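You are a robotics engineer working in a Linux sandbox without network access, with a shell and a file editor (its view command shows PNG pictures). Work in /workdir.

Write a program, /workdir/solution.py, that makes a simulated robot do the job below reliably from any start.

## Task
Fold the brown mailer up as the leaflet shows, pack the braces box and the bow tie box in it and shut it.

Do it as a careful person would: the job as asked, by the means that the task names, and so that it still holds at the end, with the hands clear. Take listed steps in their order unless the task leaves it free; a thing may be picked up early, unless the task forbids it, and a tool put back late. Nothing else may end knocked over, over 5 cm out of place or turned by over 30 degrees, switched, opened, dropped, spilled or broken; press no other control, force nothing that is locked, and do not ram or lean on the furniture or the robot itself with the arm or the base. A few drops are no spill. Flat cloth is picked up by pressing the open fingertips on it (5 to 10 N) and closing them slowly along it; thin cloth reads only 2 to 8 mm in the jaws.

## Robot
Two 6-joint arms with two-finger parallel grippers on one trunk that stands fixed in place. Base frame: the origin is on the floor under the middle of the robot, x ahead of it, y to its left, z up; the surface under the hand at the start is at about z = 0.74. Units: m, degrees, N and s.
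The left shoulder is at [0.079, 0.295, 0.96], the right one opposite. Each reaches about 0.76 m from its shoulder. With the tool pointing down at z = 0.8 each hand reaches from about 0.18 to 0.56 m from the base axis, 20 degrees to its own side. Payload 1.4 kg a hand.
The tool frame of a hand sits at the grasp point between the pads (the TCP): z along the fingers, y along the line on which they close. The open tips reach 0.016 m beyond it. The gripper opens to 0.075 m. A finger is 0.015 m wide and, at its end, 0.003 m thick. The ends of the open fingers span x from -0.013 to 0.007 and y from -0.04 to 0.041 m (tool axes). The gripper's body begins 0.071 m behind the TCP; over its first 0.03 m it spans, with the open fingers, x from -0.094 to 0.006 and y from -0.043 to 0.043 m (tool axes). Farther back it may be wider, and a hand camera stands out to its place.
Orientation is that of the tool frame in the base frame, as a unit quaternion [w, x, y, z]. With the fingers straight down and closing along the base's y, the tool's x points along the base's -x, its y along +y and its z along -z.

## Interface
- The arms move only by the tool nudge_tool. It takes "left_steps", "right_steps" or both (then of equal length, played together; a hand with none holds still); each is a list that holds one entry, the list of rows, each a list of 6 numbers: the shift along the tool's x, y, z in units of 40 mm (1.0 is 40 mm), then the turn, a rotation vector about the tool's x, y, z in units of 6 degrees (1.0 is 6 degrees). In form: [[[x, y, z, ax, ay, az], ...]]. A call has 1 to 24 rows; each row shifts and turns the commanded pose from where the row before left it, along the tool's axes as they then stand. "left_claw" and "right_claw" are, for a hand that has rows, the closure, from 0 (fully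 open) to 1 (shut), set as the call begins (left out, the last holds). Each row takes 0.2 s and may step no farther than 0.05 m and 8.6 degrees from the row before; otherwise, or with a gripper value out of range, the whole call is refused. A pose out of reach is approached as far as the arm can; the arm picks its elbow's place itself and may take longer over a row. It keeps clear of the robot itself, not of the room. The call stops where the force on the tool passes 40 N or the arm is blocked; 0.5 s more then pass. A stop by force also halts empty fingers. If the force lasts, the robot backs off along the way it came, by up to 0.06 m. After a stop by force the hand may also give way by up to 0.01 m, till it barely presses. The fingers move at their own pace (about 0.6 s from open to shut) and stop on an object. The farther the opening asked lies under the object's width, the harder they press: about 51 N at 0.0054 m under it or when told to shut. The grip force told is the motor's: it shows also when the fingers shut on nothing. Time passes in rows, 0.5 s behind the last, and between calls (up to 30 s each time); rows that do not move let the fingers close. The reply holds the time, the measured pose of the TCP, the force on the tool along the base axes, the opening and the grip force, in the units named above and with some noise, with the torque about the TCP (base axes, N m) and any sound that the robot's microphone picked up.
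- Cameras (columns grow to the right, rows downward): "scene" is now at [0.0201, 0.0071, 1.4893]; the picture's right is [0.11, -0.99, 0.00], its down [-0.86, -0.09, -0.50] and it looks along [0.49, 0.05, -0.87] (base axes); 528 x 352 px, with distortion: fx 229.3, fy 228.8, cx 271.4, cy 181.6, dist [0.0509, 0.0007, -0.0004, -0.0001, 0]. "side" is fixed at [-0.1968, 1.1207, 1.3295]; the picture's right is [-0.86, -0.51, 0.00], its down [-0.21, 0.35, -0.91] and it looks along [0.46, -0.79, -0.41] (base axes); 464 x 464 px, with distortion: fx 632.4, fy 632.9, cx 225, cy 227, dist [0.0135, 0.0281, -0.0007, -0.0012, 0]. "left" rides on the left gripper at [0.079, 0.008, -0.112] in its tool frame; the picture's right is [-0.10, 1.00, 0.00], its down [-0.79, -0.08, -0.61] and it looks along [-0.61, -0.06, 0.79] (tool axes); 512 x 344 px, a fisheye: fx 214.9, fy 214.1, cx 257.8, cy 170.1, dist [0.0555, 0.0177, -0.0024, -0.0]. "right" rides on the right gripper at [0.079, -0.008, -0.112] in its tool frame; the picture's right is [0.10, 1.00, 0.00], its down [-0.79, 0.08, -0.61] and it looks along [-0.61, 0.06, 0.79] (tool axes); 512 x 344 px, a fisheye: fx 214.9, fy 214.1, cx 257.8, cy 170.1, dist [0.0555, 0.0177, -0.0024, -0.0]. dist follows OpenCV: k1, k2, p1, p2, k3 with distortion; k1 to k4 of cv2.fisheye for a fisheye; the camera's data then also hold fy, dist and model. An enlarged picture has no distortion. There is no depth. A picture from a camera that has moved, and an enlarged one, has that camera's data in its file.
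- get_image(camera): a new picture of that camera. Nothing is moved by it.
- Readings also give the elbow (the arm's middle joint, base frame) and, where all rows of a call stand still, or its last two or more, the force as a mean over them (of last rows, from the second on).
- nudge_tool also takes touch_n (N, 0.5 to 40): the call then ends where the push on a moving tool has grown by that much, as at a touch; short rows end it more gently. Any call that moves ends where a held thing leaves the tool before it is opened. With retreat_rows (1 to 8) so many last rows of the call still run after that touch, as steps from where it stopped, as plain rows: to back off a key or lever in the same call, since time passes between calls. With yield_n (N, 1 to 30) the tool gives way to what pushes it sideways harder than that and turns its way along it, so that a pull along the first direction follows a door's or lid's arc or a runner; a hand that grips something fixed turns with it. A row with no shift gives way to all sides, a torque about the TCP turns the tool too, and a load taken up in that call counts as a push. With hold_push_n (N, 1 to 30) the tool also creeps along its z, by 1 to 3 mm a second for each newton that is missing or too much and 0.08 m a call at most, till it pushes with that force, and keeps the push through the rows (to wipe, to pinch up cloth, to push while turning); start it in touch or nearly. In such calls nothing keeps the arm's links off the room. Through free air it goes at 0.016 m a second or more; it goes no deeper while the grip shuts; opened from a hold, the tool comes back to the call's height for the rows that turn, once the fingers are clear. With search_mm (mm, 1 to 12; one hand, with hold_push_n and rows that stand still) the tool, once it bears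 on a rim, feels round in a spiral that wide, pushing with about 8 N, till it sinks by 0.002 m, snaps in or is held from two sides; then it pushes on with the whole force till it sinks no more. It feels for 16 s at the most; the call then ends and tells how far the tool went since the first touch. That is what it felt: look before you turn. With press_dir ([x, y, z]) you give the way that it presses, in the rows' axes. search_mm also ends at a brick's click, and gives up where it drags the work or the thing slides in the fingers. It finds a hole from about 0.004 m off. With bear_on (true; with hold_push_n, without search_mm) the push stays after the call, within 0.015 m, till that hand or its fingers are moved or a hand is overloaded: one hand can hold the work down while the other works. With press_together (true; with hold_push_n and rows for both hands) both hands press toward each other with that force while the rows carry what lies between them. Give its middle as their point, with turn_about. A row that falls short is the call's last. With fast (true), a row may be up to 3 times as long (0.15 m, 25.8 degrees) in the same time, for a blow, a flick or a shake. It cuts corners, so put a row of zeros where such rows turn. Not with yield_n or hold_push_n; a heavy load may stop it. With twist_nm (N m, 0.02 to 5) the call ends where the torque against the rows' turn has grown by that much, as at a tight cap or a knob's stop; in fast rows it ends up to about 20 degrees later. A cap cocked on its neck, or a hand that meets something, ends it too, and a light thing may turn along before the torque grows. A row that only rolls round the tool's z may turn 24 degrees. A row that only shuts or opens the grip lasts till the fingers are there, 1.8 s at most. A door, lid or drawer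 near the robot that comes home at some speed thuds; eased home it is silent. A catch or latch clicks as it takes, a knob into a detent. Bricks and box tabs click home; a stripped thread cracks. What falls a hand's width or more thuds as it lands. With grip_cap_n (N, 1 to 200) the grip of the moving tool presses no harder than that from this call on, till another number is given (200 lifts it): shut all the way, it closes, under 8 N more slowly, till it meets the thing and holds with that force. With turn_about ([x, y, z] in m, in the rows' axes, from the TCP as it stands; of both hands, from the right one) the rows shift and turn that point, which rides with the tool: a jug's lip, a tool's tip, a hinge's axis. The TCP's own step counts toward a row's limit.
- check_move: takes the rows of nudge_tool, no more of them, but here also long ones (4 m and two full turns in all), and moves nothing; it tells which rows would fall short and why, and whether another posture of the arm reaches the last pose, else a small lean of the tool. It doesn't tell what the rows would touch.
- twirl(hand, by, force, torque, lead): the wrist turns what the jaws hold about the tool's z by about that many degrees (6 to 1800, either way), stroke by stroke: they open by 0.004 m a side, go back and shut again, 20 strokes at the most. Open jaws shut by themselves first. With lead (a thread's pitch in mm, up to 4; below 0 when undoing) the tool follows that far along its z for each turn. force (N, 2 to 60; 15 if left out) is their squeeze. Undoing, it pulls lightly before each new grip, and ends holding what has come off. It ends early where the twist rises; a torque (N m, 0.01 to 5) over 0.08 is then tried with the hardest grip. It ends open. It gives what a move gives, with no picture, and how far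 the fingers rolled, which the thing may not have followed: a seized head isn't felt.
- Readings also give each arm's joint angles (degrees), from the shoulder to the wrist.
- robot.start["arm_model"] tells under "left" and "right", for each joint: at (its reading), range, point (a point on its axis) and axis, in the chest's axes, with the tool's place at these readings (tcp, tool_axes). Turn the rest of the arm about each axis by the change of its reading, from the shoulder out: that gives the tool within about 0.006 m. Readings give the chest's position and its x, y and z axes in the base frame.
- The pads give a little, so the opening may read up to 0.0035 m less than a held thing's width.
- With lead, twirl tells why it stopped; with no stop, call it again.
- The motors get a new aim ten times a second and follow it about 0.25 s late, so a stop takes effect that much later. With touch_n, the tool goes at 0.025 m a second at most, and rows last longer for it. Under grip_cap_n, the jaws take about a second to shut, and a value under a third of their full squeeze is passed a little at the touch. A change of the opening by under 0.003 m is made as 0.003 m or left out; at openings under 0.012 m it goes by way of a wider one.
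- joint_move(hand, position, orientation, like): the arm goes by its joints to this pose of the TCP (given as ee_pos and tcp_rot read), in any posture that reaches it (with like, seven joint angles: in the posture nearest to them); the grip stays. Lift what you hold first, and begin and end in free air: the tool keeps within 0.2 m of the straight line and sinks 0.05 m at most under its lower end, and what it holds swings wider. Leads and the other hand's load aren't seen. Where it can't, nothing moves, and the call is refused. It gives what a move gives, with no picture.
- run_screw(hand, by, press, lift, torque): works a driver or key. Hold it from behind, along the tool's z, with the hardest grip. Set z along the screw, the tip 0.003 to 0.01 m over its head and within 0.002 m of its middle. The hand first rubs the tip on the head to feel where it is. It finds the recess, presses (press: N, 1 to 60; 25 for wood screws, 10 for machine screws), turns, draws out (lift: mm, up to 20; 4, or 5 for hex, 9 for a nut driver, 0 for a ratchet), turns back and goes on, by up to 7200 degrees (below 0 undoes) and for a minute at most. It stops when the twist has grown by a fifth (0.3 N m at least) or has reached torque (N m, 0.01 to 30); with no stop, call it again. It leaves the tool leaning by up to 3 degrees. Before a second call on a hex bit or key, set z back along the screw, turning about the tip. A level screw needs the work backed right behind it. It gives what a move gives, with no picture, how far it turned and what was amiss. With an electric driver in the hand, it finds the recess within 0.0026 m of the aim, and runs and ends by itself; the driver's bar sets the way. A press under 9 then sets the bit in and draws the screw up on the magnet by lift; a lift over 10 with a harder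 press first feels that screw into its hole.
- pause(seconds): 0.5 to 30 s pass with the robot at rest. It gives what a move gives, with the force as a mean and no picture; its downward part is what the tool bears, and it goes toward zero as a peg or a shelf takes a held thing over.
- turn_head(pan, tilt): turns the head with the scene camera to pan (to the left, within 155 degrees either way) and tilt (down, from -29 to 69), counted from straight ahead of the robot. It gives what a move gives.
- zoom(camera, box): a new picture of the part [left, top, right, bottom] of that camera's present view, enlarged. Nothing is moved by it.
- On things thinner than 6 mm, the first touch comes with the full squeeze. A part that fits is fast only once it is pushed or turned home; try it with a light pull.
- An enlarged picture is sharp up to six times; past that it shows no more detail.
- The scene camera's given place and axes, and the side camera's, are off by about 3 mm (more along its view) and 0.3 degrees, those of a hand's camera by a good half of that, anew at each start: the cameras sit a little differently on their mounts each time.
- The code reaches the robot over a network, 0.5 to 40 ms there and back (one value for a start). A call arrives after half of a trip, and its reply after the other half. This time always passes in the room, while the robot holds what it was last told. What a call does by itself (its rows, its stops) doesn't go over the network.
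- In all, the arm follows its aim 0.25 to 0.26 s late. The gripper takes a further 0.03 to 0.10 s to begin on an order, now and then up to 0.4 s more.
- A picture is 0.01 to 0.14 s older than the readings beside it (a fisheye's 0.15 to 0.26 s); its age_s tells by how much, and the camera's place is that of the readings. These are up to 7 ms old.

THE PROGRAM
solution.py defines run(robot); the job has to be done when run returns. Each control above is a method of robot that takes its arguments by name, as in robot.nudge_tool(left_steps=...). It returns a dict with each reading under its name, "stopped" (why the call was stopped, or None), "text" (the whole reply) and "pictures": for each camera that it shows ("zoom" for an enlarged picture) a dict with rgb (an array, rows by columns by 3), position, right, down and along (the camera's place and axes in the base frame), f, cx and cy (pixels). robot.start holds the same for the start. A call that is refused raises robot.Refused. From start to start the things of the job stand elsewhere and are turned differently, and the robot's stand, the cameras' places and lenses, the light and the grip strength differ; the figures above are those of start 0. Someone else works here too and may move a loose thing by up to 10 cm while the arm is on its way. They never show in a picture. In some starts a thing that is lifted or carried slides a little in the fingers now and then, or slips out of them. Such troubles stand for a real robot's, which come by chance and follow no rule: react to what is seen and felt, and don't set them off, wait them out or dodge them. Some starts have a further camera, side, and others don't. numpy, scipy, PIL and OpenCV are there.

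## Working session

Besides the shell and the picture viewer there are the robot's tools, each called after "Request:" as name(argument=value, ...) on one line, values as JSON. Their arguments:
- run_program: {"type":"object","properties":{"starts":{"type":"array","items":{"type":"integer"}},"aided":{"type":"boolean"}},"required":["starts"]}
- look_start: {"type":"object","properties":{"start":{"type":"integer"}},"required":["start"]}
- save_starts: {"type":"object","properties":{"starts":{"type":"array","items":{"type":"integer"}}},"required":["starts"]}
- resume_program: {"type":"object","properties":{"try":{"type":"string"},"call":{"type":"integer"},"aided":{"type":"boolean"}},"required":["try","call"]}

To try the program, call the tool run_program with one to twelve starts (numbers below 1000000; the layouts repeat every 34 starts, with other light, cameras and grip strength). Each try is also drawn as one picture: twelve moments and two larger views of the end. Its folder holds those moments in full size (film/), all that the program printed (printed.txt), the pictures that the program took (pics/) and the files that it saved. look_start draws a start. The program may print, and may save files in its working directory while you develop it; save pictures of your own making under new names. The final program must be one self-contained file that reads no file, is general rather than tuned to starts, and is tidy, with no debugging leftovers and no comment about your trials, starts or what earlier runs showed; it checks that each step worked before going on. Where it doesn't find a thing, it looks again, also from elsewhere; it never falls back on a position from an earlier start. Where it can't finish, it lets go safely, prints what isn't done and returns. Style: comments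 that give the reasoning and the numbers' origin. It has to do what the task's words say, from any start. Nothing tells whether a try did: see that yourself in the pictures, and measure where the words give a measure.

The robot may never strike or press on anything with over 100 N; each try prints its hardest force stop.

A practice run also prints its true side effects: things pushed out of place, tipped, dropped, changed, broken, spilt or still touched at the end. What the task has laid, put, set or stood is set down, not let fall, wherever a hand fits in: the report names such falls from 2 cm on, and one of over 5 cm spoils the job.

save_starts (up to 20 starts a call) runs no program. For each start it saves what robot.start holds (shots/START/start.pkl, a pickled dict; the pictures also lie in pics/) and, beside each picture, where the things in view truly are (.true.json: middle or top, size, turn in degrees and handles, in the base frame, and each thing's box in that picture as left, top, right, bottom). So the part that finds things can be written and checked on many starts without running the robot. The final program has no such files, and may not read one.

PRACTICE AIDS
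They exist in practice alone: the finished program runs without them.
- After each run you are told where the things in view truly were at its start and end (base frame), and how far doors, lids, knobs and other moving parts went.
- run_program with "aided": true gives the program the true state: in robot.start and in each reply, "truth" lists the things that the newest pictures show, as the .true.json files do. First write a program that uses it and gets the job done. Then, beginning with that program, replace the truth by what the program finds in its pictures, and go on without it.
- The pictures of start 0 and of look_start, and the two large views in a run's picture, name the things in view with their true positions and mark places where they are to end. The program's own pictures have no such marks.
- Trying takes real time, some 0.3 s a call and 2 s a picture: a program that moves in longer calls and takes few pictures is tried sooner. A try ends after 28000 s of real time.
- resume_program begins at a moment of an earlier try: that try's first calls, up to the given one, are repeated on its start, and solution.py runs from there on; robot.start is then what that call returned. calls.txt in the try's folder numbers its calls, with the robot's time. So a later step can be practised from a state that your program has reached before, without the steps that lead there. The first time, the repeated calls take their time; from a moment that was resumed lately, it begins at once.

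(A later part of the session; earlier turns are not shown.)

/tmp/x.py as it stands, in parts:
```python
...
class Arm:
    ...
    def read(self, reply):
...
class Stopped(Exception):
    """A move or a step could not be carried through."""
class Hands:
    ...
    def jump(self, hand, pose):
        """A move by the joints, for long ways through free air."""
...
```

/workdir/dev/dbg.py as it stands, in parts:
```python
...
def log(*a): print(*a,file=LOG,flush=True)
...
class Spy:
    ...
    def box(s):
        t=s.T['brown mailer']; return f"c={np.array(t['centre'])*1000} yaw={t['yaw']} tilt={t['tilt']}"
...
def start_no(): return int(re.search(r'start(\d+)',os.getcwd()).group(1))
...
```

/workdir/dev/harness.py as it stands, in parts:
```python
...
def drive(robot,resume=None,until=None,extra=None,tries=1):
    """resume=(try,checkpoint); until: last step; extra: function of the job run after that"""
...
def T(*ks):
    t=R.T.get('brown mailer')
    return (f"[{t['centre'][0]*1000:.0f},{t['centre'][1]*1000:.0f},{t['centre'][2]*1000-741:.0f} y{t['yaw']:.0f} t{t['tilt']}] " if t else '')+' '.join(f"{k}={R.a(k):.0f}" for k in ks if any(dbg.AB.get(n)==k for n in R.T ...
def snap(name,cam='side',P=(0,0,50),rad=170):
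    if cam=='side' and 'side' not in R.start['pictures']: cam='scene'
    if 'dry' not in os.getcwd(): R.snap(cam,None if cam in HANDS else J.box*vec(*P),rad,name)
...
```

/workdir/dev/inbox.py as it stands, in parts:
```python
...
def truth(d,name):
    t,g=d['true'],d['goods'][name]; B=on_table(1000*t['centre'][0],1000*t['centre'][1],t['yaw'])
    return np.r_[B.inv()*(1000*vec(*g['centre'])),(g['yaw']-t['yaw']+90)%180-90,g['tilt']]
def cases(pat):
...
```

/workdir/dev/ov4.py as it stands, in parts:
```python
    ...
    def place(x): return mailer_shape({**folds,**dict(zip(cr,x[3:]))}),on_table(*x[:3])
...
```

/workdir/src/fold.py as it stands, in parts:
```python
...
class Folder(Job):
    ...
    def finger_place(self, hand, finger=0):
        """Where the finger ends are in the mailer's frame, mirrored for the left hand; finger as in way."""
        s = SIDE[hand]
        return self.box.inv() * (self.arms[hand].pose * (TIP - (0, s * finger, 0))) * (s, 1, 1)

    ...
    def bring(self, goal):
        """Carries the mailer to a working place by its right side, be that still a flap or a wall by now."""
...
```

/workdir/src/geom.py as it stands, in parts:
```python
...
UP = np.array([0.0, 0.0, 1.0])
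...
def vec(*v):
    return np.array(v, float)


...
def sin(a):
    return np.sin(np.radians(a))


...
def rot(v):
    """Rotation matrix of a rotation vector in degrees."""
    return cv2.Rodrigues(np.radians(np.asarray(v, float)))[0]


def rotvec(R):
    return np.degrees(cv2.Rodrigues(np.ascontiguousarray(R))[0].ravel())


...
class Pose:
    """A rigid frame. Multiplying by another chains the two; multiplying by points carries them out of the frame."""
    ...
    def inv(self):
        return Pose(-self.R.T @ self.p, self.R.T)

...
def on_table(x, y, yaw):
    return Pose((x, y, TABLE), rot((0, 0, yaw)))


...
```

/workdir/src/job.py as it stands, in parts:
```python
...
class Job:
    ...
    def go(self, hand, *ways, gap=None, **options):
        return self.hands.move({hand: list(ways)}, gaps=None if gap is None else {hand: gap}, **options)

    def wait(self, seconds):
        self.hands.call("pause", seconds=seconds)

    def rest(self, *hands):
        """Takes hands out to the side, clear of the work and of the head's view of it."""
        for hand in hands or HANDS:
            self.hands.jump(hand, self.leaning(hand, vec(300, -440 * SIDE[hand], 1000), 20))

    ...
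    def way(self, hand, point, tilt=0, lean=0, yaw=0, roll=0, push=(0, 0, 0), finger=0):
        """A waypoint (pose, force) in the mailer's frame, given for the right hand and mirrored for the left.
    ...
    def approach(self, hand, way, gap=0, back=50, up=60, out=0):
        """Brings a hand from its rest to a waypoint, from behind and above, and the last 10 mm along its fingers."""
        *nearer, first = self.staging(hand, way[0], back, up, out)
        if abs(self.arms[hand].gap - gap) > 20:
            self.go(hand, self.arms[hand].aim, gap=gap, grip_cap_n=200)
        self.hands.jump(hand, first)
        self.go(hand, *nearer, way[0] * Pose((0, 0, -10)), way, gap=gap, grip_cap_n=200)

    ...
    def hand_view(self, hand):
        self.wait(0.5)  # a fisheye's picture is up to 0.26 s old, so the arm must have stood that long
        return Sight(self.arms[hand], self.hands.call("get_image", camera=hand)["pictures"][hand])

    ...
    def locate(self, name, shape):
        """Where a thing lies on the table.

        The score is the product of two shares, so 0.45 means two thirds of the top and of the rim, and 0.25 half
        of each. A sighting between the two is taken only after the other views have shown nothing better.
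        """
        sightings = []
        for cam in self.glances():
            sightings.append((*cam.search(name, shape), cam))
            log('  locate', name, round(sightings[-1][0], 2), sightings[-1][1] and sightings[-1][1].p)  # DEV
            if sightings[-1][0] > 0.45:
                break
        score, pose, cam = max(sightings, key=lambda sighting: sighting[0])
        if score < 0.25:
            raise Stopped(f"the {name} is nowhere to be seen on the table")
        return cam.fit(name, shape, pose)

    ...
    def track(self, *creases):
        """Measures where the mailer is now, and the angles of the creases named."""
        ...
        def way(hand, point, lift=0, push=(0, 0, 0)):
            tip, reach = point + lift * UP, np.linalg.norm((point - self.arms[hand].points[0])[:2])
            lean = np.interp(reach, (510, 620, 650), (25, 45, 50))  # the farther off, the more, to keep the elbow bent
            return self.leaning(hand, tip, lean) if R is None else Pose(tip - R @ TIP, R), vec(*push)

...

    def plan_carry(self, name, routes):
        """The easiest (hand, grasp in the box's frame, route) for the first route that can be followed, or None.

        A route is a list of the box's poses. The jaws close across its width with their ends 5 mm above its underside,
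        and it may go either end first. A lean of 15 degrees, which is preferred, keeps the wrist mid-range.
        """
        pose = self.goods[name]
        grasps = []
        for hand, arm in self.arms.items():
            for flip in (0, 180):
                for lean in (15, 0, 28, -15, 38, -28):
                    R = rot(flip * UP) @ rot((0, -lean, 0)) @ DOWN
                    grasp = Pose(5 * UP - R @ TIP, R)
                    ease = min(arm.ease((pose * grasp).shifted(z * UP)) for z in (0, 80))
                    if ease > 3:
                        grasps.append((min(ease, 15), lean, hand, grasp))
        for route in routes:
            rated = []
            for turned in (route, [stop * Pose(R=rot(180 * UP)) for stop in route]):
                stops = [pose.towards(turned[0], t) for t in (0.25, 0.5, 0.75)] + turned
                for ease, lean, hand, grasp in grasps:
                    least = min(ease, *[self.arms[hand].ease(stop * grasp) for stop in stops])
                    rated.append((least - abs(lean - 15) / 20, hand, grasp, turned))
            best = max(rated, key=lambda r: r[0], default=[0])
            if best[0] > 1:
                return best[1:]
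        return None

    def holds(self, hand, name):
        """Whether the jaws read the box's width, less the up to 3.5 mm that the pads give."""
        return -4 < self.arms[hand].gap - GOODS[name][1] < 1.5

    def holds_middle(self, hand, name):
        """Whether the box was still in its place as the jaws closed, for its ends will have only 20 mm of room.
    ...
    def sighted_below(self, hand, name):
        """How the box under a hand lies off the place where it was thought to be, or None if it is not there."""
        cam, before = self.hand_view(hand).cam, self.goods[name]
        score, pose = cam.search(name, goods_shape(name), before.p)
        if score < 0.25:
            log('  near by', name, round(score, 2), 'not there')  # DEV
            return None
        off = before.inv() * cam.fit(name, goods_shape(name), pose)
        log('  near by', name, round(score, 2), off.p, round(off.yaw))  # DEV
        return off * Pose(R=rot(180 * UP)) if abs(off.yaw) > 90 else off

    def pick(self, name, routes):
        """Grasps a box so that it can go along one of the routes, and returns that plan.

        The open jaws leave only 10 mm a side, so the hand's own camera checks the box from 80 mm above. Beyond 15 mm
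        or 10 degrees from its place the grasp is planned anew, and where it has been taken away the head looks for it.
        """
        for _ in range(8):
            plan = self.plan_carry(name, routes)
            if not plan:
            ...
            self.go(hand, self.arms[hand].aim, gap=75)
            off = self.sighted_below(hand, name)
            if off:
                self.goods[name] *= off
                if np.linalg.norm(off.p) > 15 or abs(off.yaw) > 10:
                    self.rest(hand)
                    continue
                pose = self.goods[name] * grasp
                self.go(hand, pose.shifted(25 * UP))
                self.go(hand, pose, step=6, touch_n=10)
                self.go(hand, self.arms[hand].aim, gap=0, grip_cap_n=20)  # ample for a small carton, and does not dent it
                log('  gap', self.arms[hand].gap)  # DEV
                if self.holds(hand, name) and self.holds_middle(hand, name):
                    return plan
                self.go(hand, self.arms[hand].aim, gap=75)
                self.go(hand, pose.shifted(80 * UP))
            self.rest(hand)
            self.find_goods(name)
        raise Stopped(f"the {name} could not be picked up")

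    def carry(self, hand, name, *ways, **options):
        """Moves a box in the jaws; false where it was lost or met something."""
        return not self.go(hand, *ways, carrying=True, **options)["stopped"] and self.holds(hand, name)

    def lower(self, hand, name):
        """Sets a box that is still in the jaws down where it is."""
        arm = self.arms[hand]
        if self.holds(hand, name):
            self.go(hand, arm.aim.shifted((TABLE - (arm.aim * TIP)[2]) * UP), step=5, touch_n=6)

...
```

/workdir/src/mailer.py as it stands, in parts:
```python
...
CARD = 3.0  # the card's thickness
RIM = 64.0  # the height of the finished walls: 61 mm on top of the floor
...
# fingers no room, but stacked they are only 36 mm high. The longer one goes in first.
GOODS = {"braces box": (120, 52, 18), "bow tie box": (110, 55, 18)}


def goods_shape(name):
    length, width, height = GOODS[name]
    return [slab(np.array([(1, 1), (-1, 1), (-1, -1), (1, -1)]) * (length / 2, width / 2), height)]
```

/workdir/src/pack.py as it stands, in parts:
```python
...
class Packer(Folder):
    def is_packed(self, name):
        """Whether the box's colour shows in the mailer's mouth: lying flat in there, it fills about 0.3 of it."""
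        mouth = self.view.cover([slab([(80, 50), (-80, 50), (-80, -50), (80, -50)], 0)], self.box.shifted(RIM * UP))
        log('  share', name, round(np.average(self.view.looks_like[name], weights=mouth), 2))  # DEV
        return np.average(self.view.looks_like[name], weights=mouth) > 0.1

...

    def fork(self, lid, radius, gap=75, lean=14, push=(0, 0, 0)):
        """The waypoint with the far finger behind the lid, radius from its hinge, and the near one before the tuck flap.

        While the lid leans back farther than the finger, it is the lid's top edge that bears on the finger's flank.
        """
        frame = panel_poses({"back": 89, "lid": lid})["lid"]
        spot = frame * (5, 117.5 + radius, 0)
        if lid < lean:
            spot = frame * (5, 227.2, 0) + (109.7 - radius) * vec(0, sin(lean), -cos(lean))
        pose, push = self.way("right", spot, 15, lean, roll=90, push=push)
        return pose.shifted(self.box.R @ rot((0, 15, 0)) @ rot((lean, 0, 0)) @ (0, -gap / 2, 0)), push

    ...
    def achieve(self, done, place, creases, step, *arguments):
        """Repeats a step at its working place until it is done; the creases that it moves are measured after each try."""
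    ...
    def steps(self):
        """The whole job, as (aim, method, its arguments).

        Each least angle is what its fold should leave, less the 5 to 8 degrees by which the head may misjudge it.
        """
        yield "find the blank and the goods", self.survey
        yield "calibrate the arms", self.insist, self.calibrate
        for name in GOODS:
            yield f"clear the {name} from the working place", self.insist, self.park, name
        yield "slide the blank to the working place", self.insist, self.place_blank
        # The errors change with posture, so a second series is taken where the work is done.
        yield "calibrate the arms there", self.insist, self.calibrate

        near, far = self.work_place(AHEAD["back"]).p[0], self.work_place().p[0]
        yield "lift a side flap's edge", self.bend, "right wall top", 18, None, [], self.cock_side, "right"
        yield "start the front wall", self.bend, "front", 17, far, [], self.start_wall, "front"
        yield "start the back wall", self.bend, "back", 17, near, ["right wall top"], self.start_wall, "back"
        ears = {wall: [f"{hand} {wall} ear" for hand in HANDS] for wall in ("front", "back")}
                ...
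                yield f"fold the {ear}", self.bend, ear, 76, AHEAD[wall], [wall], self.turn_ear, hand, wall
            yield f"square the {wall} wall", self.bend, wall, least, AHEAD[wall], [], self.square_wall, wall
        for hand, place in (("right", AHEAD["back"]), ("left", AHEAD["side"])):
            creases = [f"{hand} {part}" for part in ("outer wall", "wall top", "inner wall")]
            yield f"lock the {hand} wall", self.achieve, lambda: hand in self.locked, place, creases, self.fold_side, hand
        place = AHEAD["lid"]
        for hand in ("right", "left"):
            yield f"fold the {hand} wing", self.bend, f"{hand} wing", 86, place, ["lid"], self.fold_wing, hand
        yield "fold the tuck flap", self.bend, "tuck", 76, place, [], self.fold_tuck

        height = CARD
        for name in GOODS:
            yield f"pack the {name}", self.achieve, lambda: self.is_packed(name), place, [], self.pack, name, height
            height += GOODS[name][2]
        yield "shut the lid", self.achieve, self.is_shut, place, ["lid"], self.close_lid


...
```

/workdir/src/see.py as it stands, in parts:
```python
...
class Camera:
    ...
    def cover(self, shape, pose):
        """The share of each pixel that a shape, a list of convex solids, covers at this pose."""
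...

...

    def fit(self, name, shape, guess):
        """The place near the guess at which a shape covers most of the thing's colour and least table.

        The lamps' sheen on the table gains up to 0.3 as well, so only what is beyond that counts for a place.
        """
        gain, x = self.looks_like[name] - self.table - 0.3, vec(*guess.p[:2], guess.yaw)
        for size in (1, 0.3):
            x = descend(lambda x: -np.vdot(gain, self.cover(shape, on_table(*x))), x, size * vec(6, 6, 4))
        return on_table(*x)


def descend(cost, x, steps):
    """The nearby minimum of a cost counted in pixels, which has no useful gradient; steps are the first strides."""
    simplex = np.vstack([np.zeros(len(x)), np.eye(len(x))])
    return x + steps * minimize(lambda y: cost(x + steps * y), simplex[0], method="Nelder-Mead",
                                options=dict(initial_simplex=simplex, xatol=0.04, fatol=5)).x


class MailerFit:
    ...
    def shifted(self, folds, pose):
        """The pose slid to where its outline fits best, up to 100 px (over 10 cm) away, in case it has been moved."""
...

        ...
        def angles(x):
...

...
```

```bash
cd /workdir && python3 - <<'E'
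s=open('src/see.py').read()
old=s[s.index('    def fit(self, name, shape, guess):'):s.index('def descend(')]
new='''    def fit(self, name, shape, guesses, place=on_table):
        """The pose, from the best of the guesses on, at which a shape covers most of the thing's colour and least table.

        A guess holds the arguments of place: two lengths, then angles. The lamps' sheen on the table gains up to 0.3
        as well, so only what is beyond that counts for a place.
        """
        def cost(x):
            return -np.vdot(gain, self.cover(shape, place(*x)))

        gain = self.looks_like[name] - self.table - 0.3
        x = vec(*min(guesses, key=cost))
        for size in (1, 0.3):
            x = descend(cost, x, size * vec(6, 6, 4, 8)[:len(x)])
        return place(*x)


'''
s=s.replace(old,new); open('src/see.py','w').write(s)

s=open('src/job.py').read()
s=s.replace("return cam.fit(name, shape, pose)","return cam.fit(name, shape, [(*pose.p[:2], pose.yaw)])")
s=s.replace("off = before.inv() * cam.fit(name, goods_shape(name), pose)","off = before.inv() * cam.fit(name, goods_shape(name), [(*pose.p[:2], pose.yaw)])")
s=s.replace('''    def plan_carry(self, name, routes):''','''    def plan_carry(self, name, routes, turns=(0, 180)):''')
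s=s.replace('''        and it may go either end first. A lean of 15 degrees, which is preferred, keeps the wrist mid-range.''',
'''        and it may go turned by either of turns. A lean of 15 degrees, which is preferred, keeps the wrist mid-range.''')
s=s.replace('''            for turned in (route, [stop * Pose(R=rot(180 * UP)) for stop in route]):
''','''            for turned in [[stop * Pose(R=rot(turn * UP)) for stop in route] for turn in turns]:
''')
s=s.replace('''    def pick(self, name, routes):''','''    def grasp(self, hand, name, pose):
        """Comes down on a box and closes the jaws; whether they hold it."""
        self.go(hand, pose.shifted(25 * UP))
        self.go(hand, pose, step=6, touch_n=10)
        self.go(hand, self.arms[hand].aim, gap=0, grip_cap_n=20)  # ample for a small carton, and does not dent it
        log('  gap', self.arms[hand].gap)  # DEV
        return self.holds(hand, name)

    def pick(self, name, routes):''')
s=s.replace('''                self.go(hand, pose.shifted(25 * UP))
                self.go(hand, pose, step=6, touch_n=10)
                self.go(hand, self.arms[hand].aim, gap=0, grip_cap_n=20)  # ample for a small carton, and does not dent it
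                log('  gap', self.arms[hand].gap)  # DEV
                if self.holds(hand, name) and self.holds_middle(hand, name):''','''                if self.grasp(hand, name, pose) and self.holds_middle(hand, name):''')
open('src/job.py','w').write(s)

s=open('src/pack.py').read()
old=s[s.index('    def is_packed(self, name):'):s.index('    def fork(')]
new='''    def at_mailer(self, cam, name):
        """The pose of a box in the mailer or against it, or None. One that has slipped may have an end up on a side wall.

        Under the right outline two thirds or more of the pixels have its colour; the rest are print and shade.
        """
        def lying(x, y, yaw, tilt):
            low = STACK[name] if abs(x) < 90 else 0
            return self.box * Pose((x, y, low + GOODS[name][0] / 2 * abs(sin(tilt))), rot((0, tilt, 0)) @ rot(yaw * UP))

        pose = cam.fit(name, goods_shape(name), product(range(-140, 141, 20), (-20, 0, 20), [0], (-35, 0, 35)), lying)
        share = np.average(cam.looks_like[name], weights=cam.cover(goods_shape(name), pose) + 1e-9)
        log('  share', name, round(share, 2), self.box.inv() * (pose * (0, 0, 9)), rotvec(self.box.R.T @ pose.R), TG(name))  # DEV
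        return pose if share > 0.4 and abs((self.box.inv() * pose.p)[0]) < 150 else None

    def is_packed(self, name):
        """Whether a box lies below the rim and leaves room for the wings (x = 79) and the tuck flap (y = -52)."""
        pose = self.at_mailer(self.view, name)
        return pose and (abs(self.box.inv() * pose * goods_shape(name)[0]) < (77, 50, RIM - 5)).all()

    def pick_again(self, name, routes):
        """Like pick, for a box that has slipped at the mailer: it must not be turned round, and the jaws have less room."""
        plan = self.plan_carry(name, routes, turns=[0])
        if not plan:
            raise Stopped(f"the {name} has fallen where no hand can take it")
        hand, grasp, _ = plan
        above = (self.goods[name] * grasp).shifted(80 * UP)
        self.approach(hand, (above, np.zeros(3)), gap=GOODS[name][1] + 16, back=60, up=0, out=150)
        pose = self.at_mailer(self.hand_view(hand).cam, name)
        if not (pose and self.grasp(hand, name, pose * grasp)):
            raise Stopped(f"the {name} could not be taken up again")
        return plan

    def pack(self, name):
        """Lays a box in the middle of the mailer.

        It travels low as far as the mailer's side, crosses 18 mm above the rim and 6 mm toward the front, where the
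        gripper clears the lid, and is let go only once it bears on its support. The jaws then open by no more than
        they need, for want of room.
        """
        slipped = self.at_mailer(self.view, name)
        self.goods[name] = slipped or self.locate(name, goods_shape(name))
        x, over, height = (self.box.inv() * self.goods[name].p)[0], RIM + 18, STACK[name]
        stops = [(230 * np.sign(x), -6, 16), (230 * np.sign(x), -6, over), (0, -6, over), (0, 3, over),
                 (0, 3, height + 10), (0, 3, height + 1)]
        routes = [[self.box * Pose(stop, rot((4, 0, 0))) for stop in stops]]
        hand, grasp, route = self.pick_again(name, routes) if slipped else self.pick(name, routes)
        arm, ways = self.arms[hand], [stop * grasp for stop in route]
        way_in = ways[:4] if abs(x) > 90 else []
        done = (self.carry(hand, name, arm.aim.shifted(16 * UP), *way_in, step=20)
                and self.carry(hand, name, ways[4], (ways[5], -2 * UP), step=6))
        log('  down', done, hand, arm.gap, self.finger_place(hand), T(), TG(name))  # DEV
        if not done:
            self.lower(hand, name)
        self.go(hand, arm.aim, gap=GOODS[name][1] + 7)
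        high = arm.aim.shifted((ways[3].p[2] + 20 - arm.aim.p[2]) * UP)
        way_out = ways[2:0:-1] if abs(self.finger_place(hand)[0]) < 150 else []  # from over the mailer, the way it came
        self.go(hand, high, *[way.shifted(20 * UP) for way in way_out], step=15)
        self.rest(hand)

'''
s=s.replace(old,new)
s=s.replace('''        height = CARD
        for name in GOODS:
            yield f"pack the {name}", self.achieve, lambda: self.is_packed(name), place, [], self.pack, name, height
            height += GOODS[name][2]
''','''        for name in GOODS:
            yield f"pack the {name}", self.achieve, lambda: self.is_packed(name), place, [], self.pack, name
''')
s=s.replace('''"tuck", 76, place, [], self.fold_tuck

''','''"tuck", 76, place, [], self.fold_tuck
''')
open('src/pack.py','w').write(s)

s=open('src/mailer.py').read()
s=s.replace('''"bow tie box": (110, 55, 18)}
''','''"bow tie box": (110, 55, 18)}
STACK = {"braces box": CARD, "bow tie box": CARD + GOODS["braces box"][2]}  # the heights at which they come to lie
''')
open('src/mailer.py','w').write(s)

s=open('dev/harness.py').read()
s+='''def TG(name):
    t,g=R.T.get('brown mailer'),R.T.get(name)
    if not (t and g): return ''
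    B=on_table(1000*t['centre'][0],1000*t['centre'][1],t['yaw'])
    return f"true {B.inv()*(1000*vec(*g['centre']))} yaw {(g['yaw']-t['yaw']+90)%180-90:.0f} tilt {g['tilt']}"
builtins.TG=TG
'''
open('dev/harness.py','w').write(s)
E
cat > solution.py <<'E'
import sys; sys.path[:0]=['/workdir/dev']
from harness import *
def run(robot): drive(robot,resume=(f'117_start{start_no()}','pack2','pack1'),tries=3)
E
cat > dev/LL <<'E'
#!/bin/bash
cd /workdir; d=$(ls -d runs/[0-9][0-9][0-9]_start* | tail -1); echo $d; grep -vE "${1:-^   [5-8][0-9] |^  (track|hold|over|lit|pressed home|tucked)}" $d/log.txt | cut -c1-${W:-170}; grep -A40 Traceback $d/printed.txt | tail -8
E
chmod +x dev/LL
```

```text
(no output)
```

Request:
resume_program(try="117_start85", call=625, aided=true)

```text
start 85: the program ran to its end; ended at 1020 s after 43 calls; force stops 1, the hardest at 40 N; side effects: none; picture: runs/127_start85/film.png
truly, at the start (base frame, m): brown mailer middle [0.453, 0.07, 0.741], turned -151.0 degrees; braces box middle [0.453, -0.288, 0.749], turned -117.0 degrees; brown mailer inside top [0.455, 0.067, 0.743], turned -151.0 degrees; bow tie box middle [0.425, 0.322, 0.749], turned 155.0 degrees; brown mailer right inner wall middle [0.286, -0.023, 0.741], turned to 0.0 degrees (shut 90.0, open 0.0); brown mailer right wall top middle [0.315, -0.006, 0.741], turned to 0.0 degrees (shut 90.0, open 0.0); brown mailer right outer wall middle [0.345, 0.01, 0.741], turned to -0.0 degrees (shut 90.0, open 0.0); brown mailer right back ear middle [0.394, -0.061, 0.741], turned to 0.0 degrees (shut 90.0, open 0.0); brown mailer right front ear middle [0.311, 0.089, 0.741], turned to -0.0 degrees (shut 90.0, open 0.0); brown mailer right lid wing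 middle [0.446, -0.132, 0.741], turned to 0.0 degrees (shut 90.0, open 0.0); brown mailer back wall middle [0.496, -0.006, 0.741], turned to -0.0 degrees (shut 90.0, open 0.0); brown mailer front wall middle [0.411, 0.146, 0.741], turned to 0.0 degrees (shut 90.0, open 0.0); brown mailer lid middle [0.537, -0.081, 0.741], turned to -0.0 degrees (shut 90.0, open 0.0); brown mailer tuck flap middle [0.577, -0.152, 0.741], turned to -0.0 degrees (shut 90.0, open 0.0); brown mailer left back ear middle [0.595, 0.051, 0.741], turned to 0.0 degrees (shut 90.0, open 0.0); brown mailer left outer wall middle [0.562, 0.13, 0.741], turned to -0.0 degrees (shut 90.0, open 0.0)
truly, at the end (base frame, m): brown mailer middle [0.371, -0.003, 0.741], turned -91.0 degrees; braces box middle [0.371, -0.006, 0.752], turned -91.0 degrees; brown mailer inside top [0.375, -0.003, 0.743], turned -91.0 degrees; bow tie box middle [0.373, -0.003, 0.77], turned 89.0 degrees; brown mailer right wall top middle [0.37, -0.093, 0.803], turned to 87.9 degrees (shut 90.0, open 0.0); brown mailer left wall top middle [0.373, 0.087, 0.803], turned to 89.9 degrees (shut 90.0, open 0.0); brown mailer right front ear middle [0.338, -0.092, 0.771], turned to 89.5 degrees (shut 90.0, open 0.0); brown mailer right outer wall middle [0.37, -0.096, 0.772], turned to 89.5 degrees (shut 90.0, open 0.0); brown mailer left front ear middle [0.341, 0.088, 0.771], turned to 89.5 degrees (shut 90.0, open 0.0); brown mailer left outer wall middle [0.373, 0.091, 0.772], turned to 89.5 degrees (shut 90.0, open 0.0); brown mailer right inner wall middle [0.37, -0.089, 0.773], turned to 91.4 degrees (shut 90.0, open 0.0); brown mailer right lid wing middle [0.37, -0.084, 0.778], turned to 93.2 degrees (shut 90.0, open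 0.0); brown mailer left inner wall middle [0.373, 0.083, 0.773], turned to 89.4 degrees (shut 90.0, open 0.0); brown mailer right back ear middle [0.401, -0.094, 0.77], turned to 89.5 degrees (shut 90.0, open 0.0); brown mailer left lid wing middle [0.373, 0.078, 0.778], turned to 92.5 degrees (shut 90.0, open 0.0); brown mailer left back ear middle [0.404, 0.087, 0.77], turned to 89.5 degrees (shut 90.0, open 0.0)
truly, parts that move: brown mailer right inner wall turns from 90 (shut) to 0 (open) degrees: 0 at the start, -1.7 to 113.9 on the way, 91.4 at the end; brown mailer right wall top turns from 90 (shut) to 0 (open) degrees: 0 at the start, -0.1 to 98 on the way, 87.9 at the end; brown mailer right outer wall turns from 90 (shut) to 0 (open) degrees: -0 at the start, -0.2 to 90.4 on the way, 89.5 at the end; brown mailer right back ear turns from 90 (shut) to 0 (open) degrees: 0 at the start, -50 to 139.9 on the way, 89.5 at the end; brown mailer right front ear turns from 90 (shut) to 0 (open) degrees: -0 at the start, -27.6 to 146.5 on the way, 89.5 at the end; brown mailer right lid wing turns from 90 (shut) to 0 (open) degrees: 0 at the start, 0 to 157.9 on the way, 93.2 at the end; brown mailer back wall turns from 90 (shut) to 0 (open) degrees: -0 at the start, -0.2 to 153.6 on the way, 91.2 at the end; brown mailer front wall turns from 90 (shut) to 0 (open) degrees: 0 at the start, 0 to 146.4 on the way, 89.2 at the end
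```

```bash
cd /workdir && dev/LL
```

```text
runs/127_start85
  share bow tie box 0.77 [-46.4 -15.7  56.7] [ 0.4 30.5  1.3] true [-47. -15.  54.] yaw 0 tilt 27
  share bow tie box 0.77 [-46.4 -15.7  56.7] [ 0.4 30.5  1.3] true [-47. -15.  54.] yaw 0 tilt 27
  share bow tie box 0.76 [-47.3 -13.8  56.4] [-0.2 30.2 -0.9] true [-47. -15.  54.] yaw 0 tilt 27
  gap 53.900000000000006
  down True left 53.900000000000006 [ 2.4  1.4 28.1] [385,-1,0 y-90 t0]  true [ 0.  1. 32.] yaw 0 tilt 4
  share bow tie box 0.72 [ 0.3  4.2 30.1] [-0.  -0.1  0. ] true [ 0.  2. 30.] yaw 0 tilt 0
== pack2 call 639 t 972
   ~~ 657 nudge_tool [-7. -2.  0.] 0.0 achieve:178/close_lid:108
  end [371,-3,0 y-91 t0] B=91 lid=91 tuck=88 rw=93 lw=92 F=89
== close call 668 t 1020
```

```bash
cd /workdir && grep -E '^== (tuck|pack1)' runs/117_start{85,88,90}/log.txt && cat > dev/drops.py <<'E'
from harness import *
def drop_at(j,name,x):
    """takes the box from wherever it is and lets it go at x on the crossing"""
    j.track(); sl=j.at_mailer(j.view,name); j.goods[name]=sl or j.locate(name,goods_shape(name))
    x0=(j.box.inv()*j.goods[name].p)[0]; over=RIM+18
    stops=[(x0 if sl else 230*np.sign(x0),-6,over),(x,-6,over)]
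    routes=[[j.box*Pose(s) for s in stops]]
    hand,grasp,route=j.pick_again(name,routes) if sl else j.pick(name,routes)
    arm=j.arms[hand]; j.carry(hand,name,arm.aim.shifted(16*UP),*[s*grasp for s in route],step=15)
    j.go(hand,arm.aim,gap=72); j.wait(1); j.go(hand,arm.aim.shifted(60*UP),arm.aim.shifted(60*UP).shifted((0,-150*SIDE[hand],0))); j.rest(hand); j.track()
    log('DROPPED at',x,TG(name),T())
def series(name,xs):
    def f(j):
        for x in xs:
            drop_at(j,name,x)
            try: j.achieve(lambda:j.is_packed(name),AHEAD['lid'],[],j.pack,name)
            except Stopped as e: log('FAILED',x,e,TG(name)); snap(f'fail',P=(0,0,30)); return
            log('RECOVERED',x,TG(name),'| other',TG([n for n in GOODS if n!=name][0]),T())
    return f
E
cat > solution.py <<'E'
import sys; sys.path[:0]=['/workdir/dev']
from drops import *
def run(robot): drive(robot,resume=(f'117_start{start_no()}','tuck','survey'),until='survey',tries=3,extra=series('braces box',[20,35,55,75,86,130,145,112,-45,-80,-120,100]))
E
```

```text
runs/117_start85/log.txt:== tuck call 591 t 895
runs/117_start85/log.txt:== pack1 call 609 t 926
runs/117_start88/log.txt:== tuck call 577 t 860
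runs/117_start88/log.txt:== pack1 call 595 t 890
runs/117_start90/log.txt:== tuck call 545 t 848
runs/117_start90/log.txt:== pack1 call 563 t 881
```

Request:
resume_program(try="117_start85", call=591, aided=true)

```text
start 85: the program ran to its end; ended at 1318 s after 294 calls; force stops 1, the hardest at 40 N; side effects: wj braces was dropped, not set down; braces box was let fall 7 cm into its place; picture: runs/128_start85/film.png
truly, at the start (base frame, m): brown mailer middle [0.453, 0.07, 0.741], turned -151.0 degrees; braces box middle [0.453, -0.288, 0.749], turned -117.0 degrees; brown mailer inside top [0.455, 0.067, 0.743], turned -151.0 degrees; bow tie box middle [0.425, 0.322, 0.749], turned 155.0 degrees; brown mailer right inner wall middle [0.286, -0.023, 0.741], turned to 0.0 degrees (shut 90.0, open 0.0); brown mailer right wall top middle [0.315, -0.006, 0.741], turned to 0.0 degrees (shut 90.0, open 0.0); brown mailer right outer wall middle [0.345, 0.01, 0.741], turned to -0.0 degrees (shut 90.0, open 0.0); brown mailer right back ear middle [0.394, -0.061, 0.741], turned to 0.0 degrees (shut 90.0, open 0.0); brown mailer right front ear middle [0.311, 0.089, 0.741], turned to -0.0 degrees (shut 90.0, open 0.0); brown mailer right lid wing middle [0.446, -0.132, 0.741], turned to 0.0 degrees (shut 90.0, open 0.0); brown mailer back wall middle [0.496, -0.006, 0.741], turned to -0.0 degrees (shut 90.0, open 0.0); brown mailer front wall middle [0.411, 0.146, 0.741], turned to 0.0 degrees (shut 90.0, open 0.0); brown mailer lid middle [0.537, -0.081, 0.741], turned to -0.0 degrees (shut 90.0, open 0.0); brown mailer tuck flap middle [0.577, -0.152, 0.741], turned to -0.0 degrees (shut 90.0, open 0.0); brown mailer left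 back ear middle [0.595, 0.051, 0.741], turned to 0.0 degrees (shut 90.0, open 0.0); brown mailer left outer wall middle [0.562, 0.13, 0.741], turned to -0.0 degrees (shut 90.0, open 0.0)
truly, at the end (base frame, m): brown mailer middle [0.388, 0.005, 0.741], turned -91.0 degrees; braces box middle [0.38, -0.118, 0.788], turned -91.0 degrees; brown mailer inside top [0.392, 0.005, 0.743], turned -91.0 degrees; bow tie box middle [0.424, 0.37, 0.749], turned -180.0 degrees; brown mailer left wall top middle [0.389, 0.096, 0.803], turned to 89.7 degrees (shut 90.0, open 0.0); brown mailer right lid wing middle [0.463, -0.082, 0.859], turned to 77.1 degrees (shut 90.0, open 0.0); brown mailer right wall top middle [0.387, -0.085, 0.803], turned to 89.4 degrees (shut 90.0, open 0.0); brown mailer left lid wing middle [0.464, 0.086, 0.86], turned to 92.0 degrees (shut 90.0, open 0.0); brown mailer left front ear middle [0.357, 0.096, 0.771], turned to 89.5 degrees (shut 90.0, open 0.0); brown mailer left outer wall middle [0.389, 0.099, 0.772], turned to 89.5 degrees (shut 90.0, open 0.0); brown mailer right front ear middle [0.355, -0.084, 0.771], turned to 89.5 degrees (shut 90.0, open 0.0); brown mailer left inner wall middle [0.389, 0.092, 0.773], turned to 89.7 degrees (shut 90.0, open 0.0); brown mailer right outer wall middle [0.387, -0.088, 0.772], turned to 89.5 degrees (shut 90.0, open 0.0); brown mailer right inner wall middle [0.387, -0.081, 0.773], turned to 89.9 degrees (shut 90.0, open 0.0); brown mailer left back ear middle [0.421, 0.095, 0.771], turned to 89.5 degrees (shut 90.0, open 0.0); brown mailer right back ear middle [0.419, -0.085, 0.771], turned to 89.5 degrees (shut 90.0, open 0.0)
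truly, parts that move: brown mailer right inner wall turns from 90 (shut) to 0 (open) degrees: 0 at the start, -1.7 to 113.9 on the way, 89.9 at the end; brown mailer right wall top turns from 90 (shut) to 0 (open) degrees: 0 at the start, -0.1 to 98 on the way, 89.4 at the end; brown mailer right outer wall turns from 90 (shut) to 0 (open) degrees: -0 at the start, -0.2 to 90.4 on the way, 89.5 at the end; brown mailer right back ear turns from 90 (shut) to 0 (open) degrees: 0 at the start, -50 to 139.9 on the way, 89.5 at the end; brown mailer right front ear turns from 90 (shut) to 0 (open) degrees: -0 at the start, -27.6 to 146.5 on the way, 89.5 at the end; brown mailer right lid wing turns from 90 (shut) to 0 (open) degrees: 0 at the start, 0 to 157.9 on the way, 77.1 at the end; brown mailer back wall turns from 90 (shut) to 0 (open) degrees: -0 at the start, -0.2 to 153.6 on the way, 89.2 at the end; brown mailer front wall turns from 90 (shut) to 0 (open) degrees: 0 at the start, 0 to 146.4 on the way, 89.3 at the end
```

```bash
cd /workdir && dev/LL '^  (track|share|gap|near by|locate|in hand|down True)'
```

```text
runs/128_start85
DROPPED at 20 true [20. -6. 12.] yaw 1 tilt 0 [385,-1,0 y-90 t0] 
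RECOVERED 20 true [16.  1. 12.] yaw 0 tilt 0 | other true [-371.   40.    9.] yaw -90 tilt 0 [384,-1,0 y-90 t0] 
   ~~ 634 nudge_tool [ 0. -5.  0.] 1.0 
DROPPED at 35 true [22.8 -5.2 12. ] yaw 3 tilt 0 [387,-8,0 y-87 t0] 
RECOVERED 35 true [16.   0.2 12. ] yaw 0 tilt 0 | other true [-376.5   57.8    9. ] yaw 87 tilt 0 [386,-9,0 y-87 t0] 
DROPPED at 55 true [44.9 -4.6 45. ] yaw 0 tilt 36 [387,-10,0 y-88 t0] 
   >> 684 stopped in row 5 (right hand): the force on the tool changed by as muc []
   ~~ 687 nudge_tool [ 0. 19.  0.] -2.0 achieve:178/pack:58/carry:416
RECOVERED 55 true [-16.    1.3  12. ] yaw 0 tilt 0 | other true [-358.3   43.3    9. ] yaw 89 tilt 0 [387,11,0 y-89 t0] 
DROPPED at 75 true [59.9 -4.  51. ] yaw 0 tilt 44 [387,11,0 y-89 t0] 
   ~~ 721 nudge_tool [10.  0.  0.] 0.0 achieve:177/bring:148/grip_side:45/approach:82
   ~~ 722 nudge_tool [-1. -4.  0.] 2.0 achieve:177/bring:148/grip_side:46
   ~~ 723 nudge_tool [-3. -4.  1.] 2.0 achieve:177/bring:148/grip_side:47
  grip 0.0 [ 88.4 -18.8  38.5] [393,3,1 y-85 t1] 
  TROUBLE the fingers missed the right wall ['bring:148']
   >> 727  ['right hand out of reach, approached as far as the arm can: row 3 (row 3: the arm would mee']
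RECOVERED 75 true [13.2 12.9 12. ] yaw -2 tilt 0 | other true [-362.9   62.9    9. ] yaw 85 tilt 0 [393,3,0 y-85 t0] 
   ~~ 739 nudge_tool [9. 2. 0.] -3.0 pick_again:37/grasp:380
DROPPED at 86 true [73. -7. 58.] yaw 0 tilt 56 [400,4,0 y-90 t0] 
   ~~ 749 nudge_tool [ 5. -3.  0.] 3.0 achieve:177/bring:148/grip_side:45/approach:82
   ~~ 750 nudge_tool [ 8. -4.  0.] 4.0 achieve:177/bring:148/grip_side:46
  grip 0.0 [ 87.3 -13.8  42.6] [413,-3,0 y-83 t0] 
  TROUBLE the fingers missed the right wall ['bring:148']
   ~~ 753 nudge_tool [-7. -5.  0.] -3.0 achieve:181/clear_hands:143
  grip 8.7 [ 91.1 -18.8  37.6] [406,-9,1 y-86 t0] 
   ~~ 766 nudge_tool [-22.   7.   0.] -3.0 achieve:177/bring:149/shift:139
   ~~ 778 nudge_tool [1. 0. 6.] 0.0 achieve:178/pack:54/pick_again:37/grasp:380
   ~~ 779 nudge_tool [-1.  0. -5.] 0.0 achieve:178/pack:54/pick_again:37/grasp:381
   ~~ 780 nudge_tool [ 2.  0. -4.] 0.0 achieve:178/pack:57/carry:416
RECOVERED 86 true [10.1 -4.8 12. ] yaw 1 tilt 0 | other true [-371.6   31.5    9. ] yaw -89 tilt 0 [386,-1,0 y-91 t0] 
DROPPED at 130 true [137.1  -5.6  43. ] yaw 0 tilt 36 [385,0,0 y-91 t0] 
RECOVERED 130 true [ 3.  -0.9 12. ] yaw 0 tilt 0 | other true [-370.6   32.5    9. ] yaw -89 tilt 0 [385,0,0 y-91 t0] 
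   ~~ 822 nudge_tool [0. 5. 0.] -1.0 
DROPPED at 145 true [155.3  -5.6   9. ] yaw 0 tilt 0 [385,5,0 y-92 t0] 
   ~~ 832 nudge_tool [1. 0. 4.] 0.0 achieve:178/pack:54/pick:406/grasp:379
  down False right 39.699999999999996 [230.2  -6.6  39.6] [389,5,0 y-91 t0]  true [193.4 -18.6   9. ] yaw -1 tilt 0
RECOVERED 145 true [ 2. -2. 12.] yaw 1 tilt 0 | other true [-365.6   28.6    9. ] yaw -89 tilt 0 [389,5,0 y-91 t0] 
DROPPED at 112 true [123.1  -5.9  48. ] yaw 0 tilt 43 [388,5,0 y-91 t0] 
  TROUBLE the right hand cannot reach there ['pack:54', 'pick_again:35', 'approach:82', 'go:40', 'move:196']
  TROUBLE the right hand cannot reach there ['pack:54', 'pick_again:35', 'approach:82', 'go:40', 'move:196']
  TROUBLE the right hand cannot reach there ['pack:54', 'pick_again:35', 'approach:82', 'go:40', 'move:196']
FAILED 112 it did not hold in 3 tries true [123.1  -5.9  48. ] yaw 0 tilt 43
== extra call 885 t 1318
```

```bash
cd /workdir && grep -B1 -A5 'DROPPED at 20' runs/128_start85/log.txt | cut -c1-140; python3 - <<'E'
s=open('src/pack.py').read()
old=s[s.index('    def at_mailer(self, cam, name):'):s.index('    def pack(self, name):')]
new='''    def at_mailer(self, name):
        """The pose of a box in the mailer or against it, or None. One that has slipped may have an end up on a side wall.

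        Only its upper third is fitted, as its sides are in the shade. Two thirds or more of that show its colour.
        """
        def lying(x, y, yaw, tilt):
            low = STACK[name] if abs(x) < 90 else 0
            return self.box * Pose((x, y, low + GOODS[name][0] / 2 * abs(sin(tilt))), rot((0, tilt, 0)) @ rot(yaw * UP))

        top = [np.maximum(goods_shape(name)[0], (-np.inf, -np.inf, 12))]
        pose = self.view.fit(name, top, product(range(-140, 141, 20), (-20, 0, 20), [0], (-35, 0, 35)), lying)
        share = np.average(self.view.looks_like[name], weights=self.view.cover(top, pose))
        log('  share', name, round(share, 2), self.box.inv() * (pose * (0, 0, 9)), rotvec(self.box.R.T @ pose.R), TG(name))  # DEV
        return pose if share > 0.4 and abs((self.box.inv() * pose.p)[0]) < 150 else None

    def is_packed(self, name):
        """Whether a box lies below the rim and leaves room for the wings (x = 79) and the tuck flap (y = -52)."""
        pose = self.at_mailer(name)
        return pose and (abs(self.box.inv() * pose * goods_shape(name)[0]) < (77, 50, RIM - 5)).all()

    def pick_again(self, name, routes):
        """Like pick, for a box that has slipped at the mailer: it must not be turned round, and the jaws have less room."""
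        plan = self.plan_carry(name, routes, turns=[0])
        if not plan:
            raise Stopped(f"the {name} has fallen where no hand can take it")
        hand, grasp, route = plan
        pose = self.goods[name] * grasp
        self.hands.jump(hand, (route[1] * grasp).shifted(60 * UP))  # beside the mailer, since a jump swings wide
        self.go(hand, pose.shifted(80 * UP), gap=GOODS[name][1] + 16)
        if not self.grasp(hand, name, pose):
            raise Stopped(f"the {name} could not be taken up again")
        return plan

'''
s=s.replace(old,new)
s=s.replace('''        slipped = self.at_mailer(self.view, name)
        self.goods[name] = slipped or self.locate(name, goods_shape(name))
''','''        slipped = self.at_mailer(name)
        if not slipped:
            self.bring(on_table(AHEAD["lid"], 0, -90))
        self.goods[name] = slipped or self.locate(name, goods_shape(name))
''')
s=s.replace("lambda: self.is_packed(name), place, [], self.pack, name","lambda: self.is_packed(name), None, [], self.pack, name")
open('src/pack.py','w').write(s)
s=open('dev/drops.py').read()
s=s.replace("j.at_mailer(j.view,name)","j.at_mailer(name)").replace("AHEAD['lid'],[]","None,[]")
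open('dev/drops.py','w').write(s)
E
python3 - <<'E'
import sys; sys.path[:0]=['/workdir/dev']
from inbox import *
import builtins; builtins.log=lambda *a:None; builtins.TG=lambda n:''
E={n:[] for n in GOODS}; ok=0
for pat in ('11[057]_*','10[189]_*'):
  for run,name,h,d,cam in cases(pat):
    j=Packer.__new__(Packer); j.view=cam; j.box=d['box']; P=j.at_mailer(name); t=truth(d,name); r=rotvec(j.box.R.T@P.R)
    E[name].append(np.r_[j.box.inv()*(P*(0,0,9)),r[2],abs(r[1])]-t)
    if not j.is_packed(name): print('not packed',run,name,E[name][-1])
    if name=='braces box' and j.at_mailer('bow tie box'): print('false',run)
for n,e in E.items(): e=np.array(e); print(n,len(e),'mean',e.mean(0),'sd',e.std(0),'min',e.min(0),'max',e.max(0))
E
```

```text
  track [385.7  -1.  -89.9] [385,-1,0 y-90 t0]  
DROPPED at 20 true [20. -6. 12.] yaw 1 tilt 0 [385,-1,0 y-90 t0] 
  share braces box 0.79 [19.4  1.2 12. ] [0.  0.  0.9] true [20. -6. 12.] yaw 1 tilt 0
  share braces box 0.79 [19.4  1.2 12. ] [0.  0.  0.9] true [20. -6. 12.] yaw 1 tilt 0
  share braces box 0.77 [ 4.5 -6.5 12. ] [-0.  -0.   0.1] true [20. -6. 12.] yaw 1 tilt 0
  gap 51.7
  down True right 51.7 [ 1.2 -0.1  9.8] [384,-1,0 y-90 t0]  true [16.  0. 14.] yaw 0 tilt 3
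not packed 117_start85 bow tie box [-1.8  0.5 -2.5 -1.  -3.1]
braces box 60 mean [-0.   1.9  0.2  0.3  0.2] sd [0.5 1.  0.2 0.7 0.2] min [-1.  -0.5  0.  -1.   0. ] max [0.9 4.4 1.1 1.6 1. ]
bow tie box 60 mean [ 0.  -1.3  1.   0.6  1. ] sd [0.6 1.  1.2 0.9 1.3] min [-1.8 -3.9 -2.5 -1.2 -3.1] max [1.6 1.  4.4 3.3 4.7]
```

Request:
resume_program(try="117_start85", call=591, aided=true)

```text
start 85: the program ran to its end; ended at 1379 s after 298 calls; force stops 0; side effects: none; picture: runs/129_start85/film.png
truly, at the start (base frame, m): brown mailer middle [0.453, 0.07, 0.741], turned -151.0 degrees; braces box middle [0.453, -0.288, 0.749], turned -117.0 degrees; brown mailer inside top [0.455, 0.067, 0.743], turned -151.0 degrees; bow tie box middle [0.425, 0.322, 0.749], turned 155.0 degrees; brown mailer right inner wall middle [0.286, -0.023, 0.741], turned to 0.0 degrees (shut 90.0, open 0.0); brown mailer right wall top middle [0.315, -0.006, 0.741], turned to 0.0 degrees (shut 90.0, open 0.0); brown mailer right outer wall middle [0.345, 0.01, 0.741], turned to -0.0 degrees (shut 90.0, open 0.0); brown mailer right back ear middle [0.394, -0.061, 0.741], turned to 0.0 degrees (shut 90.0, open 0.0); brown mailer right front ear middle [0.311, 0.089, 0.741], turned to -0.0 degrees (shut 90.0, open 0.0); brown mailer right lid wing middle [0.446, -0.132, 0.741], turned to 0.0 degrees (shut 90.0, open 0.0); brown mailer back wall middle [0.496, -0.006, 0.741], turned to -0.0 degrees (shut 90.0, open 0.0); brown mailer front wall middle [0.411, 0.146, 0.741], turned to 0.0 degrees (shut 90.0, open 0.0); brown mailer lid middle [0.537, -0.081, 0.741], turned to -0.0 degrees (shut 90.0, open 0.0); brown mailer tuck flap middle [0.577, -0.152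, 0.741], turned to -0.0 degrees (shut 90.0, open 0.0); brown mailer left back ear middle [0.595, 0.051, 0.741], turned to 0.0 degrees (shut 90.0, open 0.0); brown mailer left outer wall middle [0.562, 0.13, 0.741], turned to -0.0 degrees (shut 90.0, open 0.0)
truly, at the end (base frame, m): brown mailer middle [0.383, 0.001, 0.741], turned -92.0 degrees; braces box middle [0.386, 0.198, 0.749], turned 85.0 degrees; brown mailer inside top [0.387, 0.001, 0.743], turned -92.0 degrees; bow tie box middle [0.424, 0.37, 0.749], turned -180.0 degrees; brown mailer right lid wing middle [0.458, -0.086, 0.859], turned to 86.1 degrees (shut 90.0, open 0.0); brown mailer right wall top middle [0.38, -0.089, 0.803], turned to 87.8 degrees (shut 90.0, open 0.0); brown mailer left wall top middle [0.387, 0.091, 0.803], turned to 89.7 degrees (shut 90.0, open 0.0); brown mailer left lid wing middle [0.464, 0.079, 0.859], turned to 92.3 degrees (shut 90.0, open 0.0); brown mailer left front ear middle [0.355, 0.092, 0.771], turned to 89.5 degrees (shut 90.0, open 0.0); brown mailer left outer wall middle [0.387, 0.094, 0.772], turned to 89.5 degrees (shut 90.0, open 0.0); brown mailer right outer wall middle [0.38, -0.093, 0.772], turned to 89.5 degrees (shut 90.0, open 0.0); brown mailer left inner wall middle [0.387, 0.087, 0.773], turned to 89.6 degrees (shut 90.0, open 0.0); brown mailer right inner wall middle [0.38, -0.085, 0.773], turned to 91.5 degrees (shut 90.0, open 0.0); brown mailer right back ear middle [0.412, -0.09, 0.771], turned to 89.5 degrees (shut 90.0, open 0.0)
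truly, parts that move: brown mailer right inner wall turns from 90 (shut) to 0 (open) degrees: 0 at the start, 0 to 91.5 on the way, 91.5 at the end; brown mailer right wall top turns from 90 (shut) to 0 (open) degrees: 0 at the start, 0 to 88 on the way, 87.8 at the end; brown mailer right outer wall turns from 90 (shut) to 0 (open) degrees: -0 at the start, -0 to 89.5 on the way, 89.5 at the end; brown mailer right back ear turns from 90 (shut) to 0 (open) degrees: 0 at the start, 0 to 89.5 on the way, 89.5 at the end; brown mailer right front ear turns from 90 (shut) to 0 (open) degrees: -0 at the start, -0 to -0 on the way, -0 at the end; brown mailer right lid wing turns from 90 (shut) to 0 (open) degrees: 0 at the start, 0 to 93.7 on the way, 86.1 at the end; brown mailer back wall turns from 90 (shut) to 0 (open) degrees: -0 at the start, -0 to 89.5 on the way, 89.5 at the end; brown mailer front wall turns from 90 (shut) to 0 (open) degrees: 0 at the start, 0 to 89.6 on the way, 89.4 at the end
```

```bash
cd /workdir && dev/LL '^  (track|share|gap|near by|locate|in hand|down True)'
```

```text
runs/129_start85
DROPPED at 20 true [20. -6. 12.] yaw 1 tilt 0 [386,-1,0 y-90 t0] 
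RECOVERED 20 true [ 0.  1. 12.] yaw 1 tilt 0 | other true [-371.   38.    9.] yaw -90 tilt 0 [386,-1,0 y-90 t0] 
DROPPED at 35 true [32. -5. 42.] yaw 0 tilt 31 [386,-1,0 y-90 t0] 
RECOVERED 35 true [ 2. -1. 12.] yaw -1 tilt 0 | other true [-371.   37.    9.] yaw -90 tilt 0 [387,-1,0 y-90 t0] 
DROPPED at 55 true [51. -5. 47.] yaw 0 tilt 38 [387,-1,0 y-90 t0] 
RECOVERED 55 true [ 2. -1. 12.] yaw 0 tilt 0 | other true [-371.   37.    9.] yaw -90 tilt 0 [387,-1,0 y-90 t0] 
DROPPED at 75 true [67. -4. 55.] yaw 0 tilt 50 [388,-1,0 y-90 t0] 
RECOVERED 75 true [-0.  2. 12.] yaw 1 tilt 0 | other true [-372.6   33.5    9. ] yaw -89 tilt 0 [384,-2,0 y-91 t0] 
DROPPED at 86 true [64.1 -2.9 53. ] yaw 0 tilt 47 [385,-2,0 y-91 t0] 
RECOVERED 86 true [-2.1  1.9 12. ] yaw 1 tilt 0 | other true [-373.3   30.     9. ] yaw -88 tilt 0 [381,-2,0 y-92 t0] 
DROPPED at 130 true [135.4  -8.3  43. ] yaw -1 tilt 37 [381,0,0 y-92 t0] 
RECOVERED 130 true [ 4.1 -1.9 12. ] yaw 2 tilt 0 | other true [-371.2   29.1    9. ] yaw -88 tilt 0 [382,0,0 y-92 t0] 
DROPPED at 145 true [156.7  -8.8   9. ] yaw 0 tilt 0 [382,3,0 y-93 t0] 
RECOVERED 145 true [ 5.  -0.7 12. ] yaw 0 tilt 0 | other true [-367.7   22.8    9. ] yaw -87 tilt 0 [382,4,0 y-93 t0] 
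DROPPED at 112 true [116.5  -6.9  52. ] yaw 0 tilt 50 [382,4,0 y-93 t0] 
RECOVERED 112 true [12.  -0.4 12. ] yaw 4 tilt 0 | other true [-367.7   22.8    9. ] yaw -87 tilt 0 [382,4,0 y-93 t0] 
DROPPED at -45 true [-42.7  -7.2  44. ] yaw 0 tilt 35 [383,4,0 y-93 t0] 
RECOVERED -45 true [-2.   0.9 12. ] yaw 0 tilt 0 | other true [-367.6   21.8    9. ] yaw -87 tilt 0 [383,4,0 y-93 t0] 
DROPPED at -80 true [-72.8  -5.8  58. ] yaw 0 tilt 56 [384,4,0 y-93 t0] 
RECOVERED -80 true [ 6.   0.2 12. ] yaw -1 tilt 0 | other true [-369.2   28.1    9. ] yaw -88 tilt 0 [383,2,0 y-92 t0] 
DROPPED at -120 true [-124.9   -6.4   47. ] yaw 0 tilt 43 [383,1,0 y-92 t0] 
  down False left 25.8 [230.1  -8.7  55.4] [383,1,0 y-92 t0]  true [-219.    -4.6    9. ] yaw -3 tilt 0
  down False left 33.8 [155.2  -7.5  87.7] [383,1,0 y-92 t0]  true [-197.    -2.9    9. ] yaw -1 tilt 0
  down False left 36.8 [201.7  -3.9  20.3] [383,1,0 y-92 t0]  true [-197.    -3.9    9. ] yaw -3 tilt 0
FAILED -120 it did not hold in 3 tries true [-197.    -3.9    9. ] yaw -3 tilt 0
== extra call 889 t 1378
```

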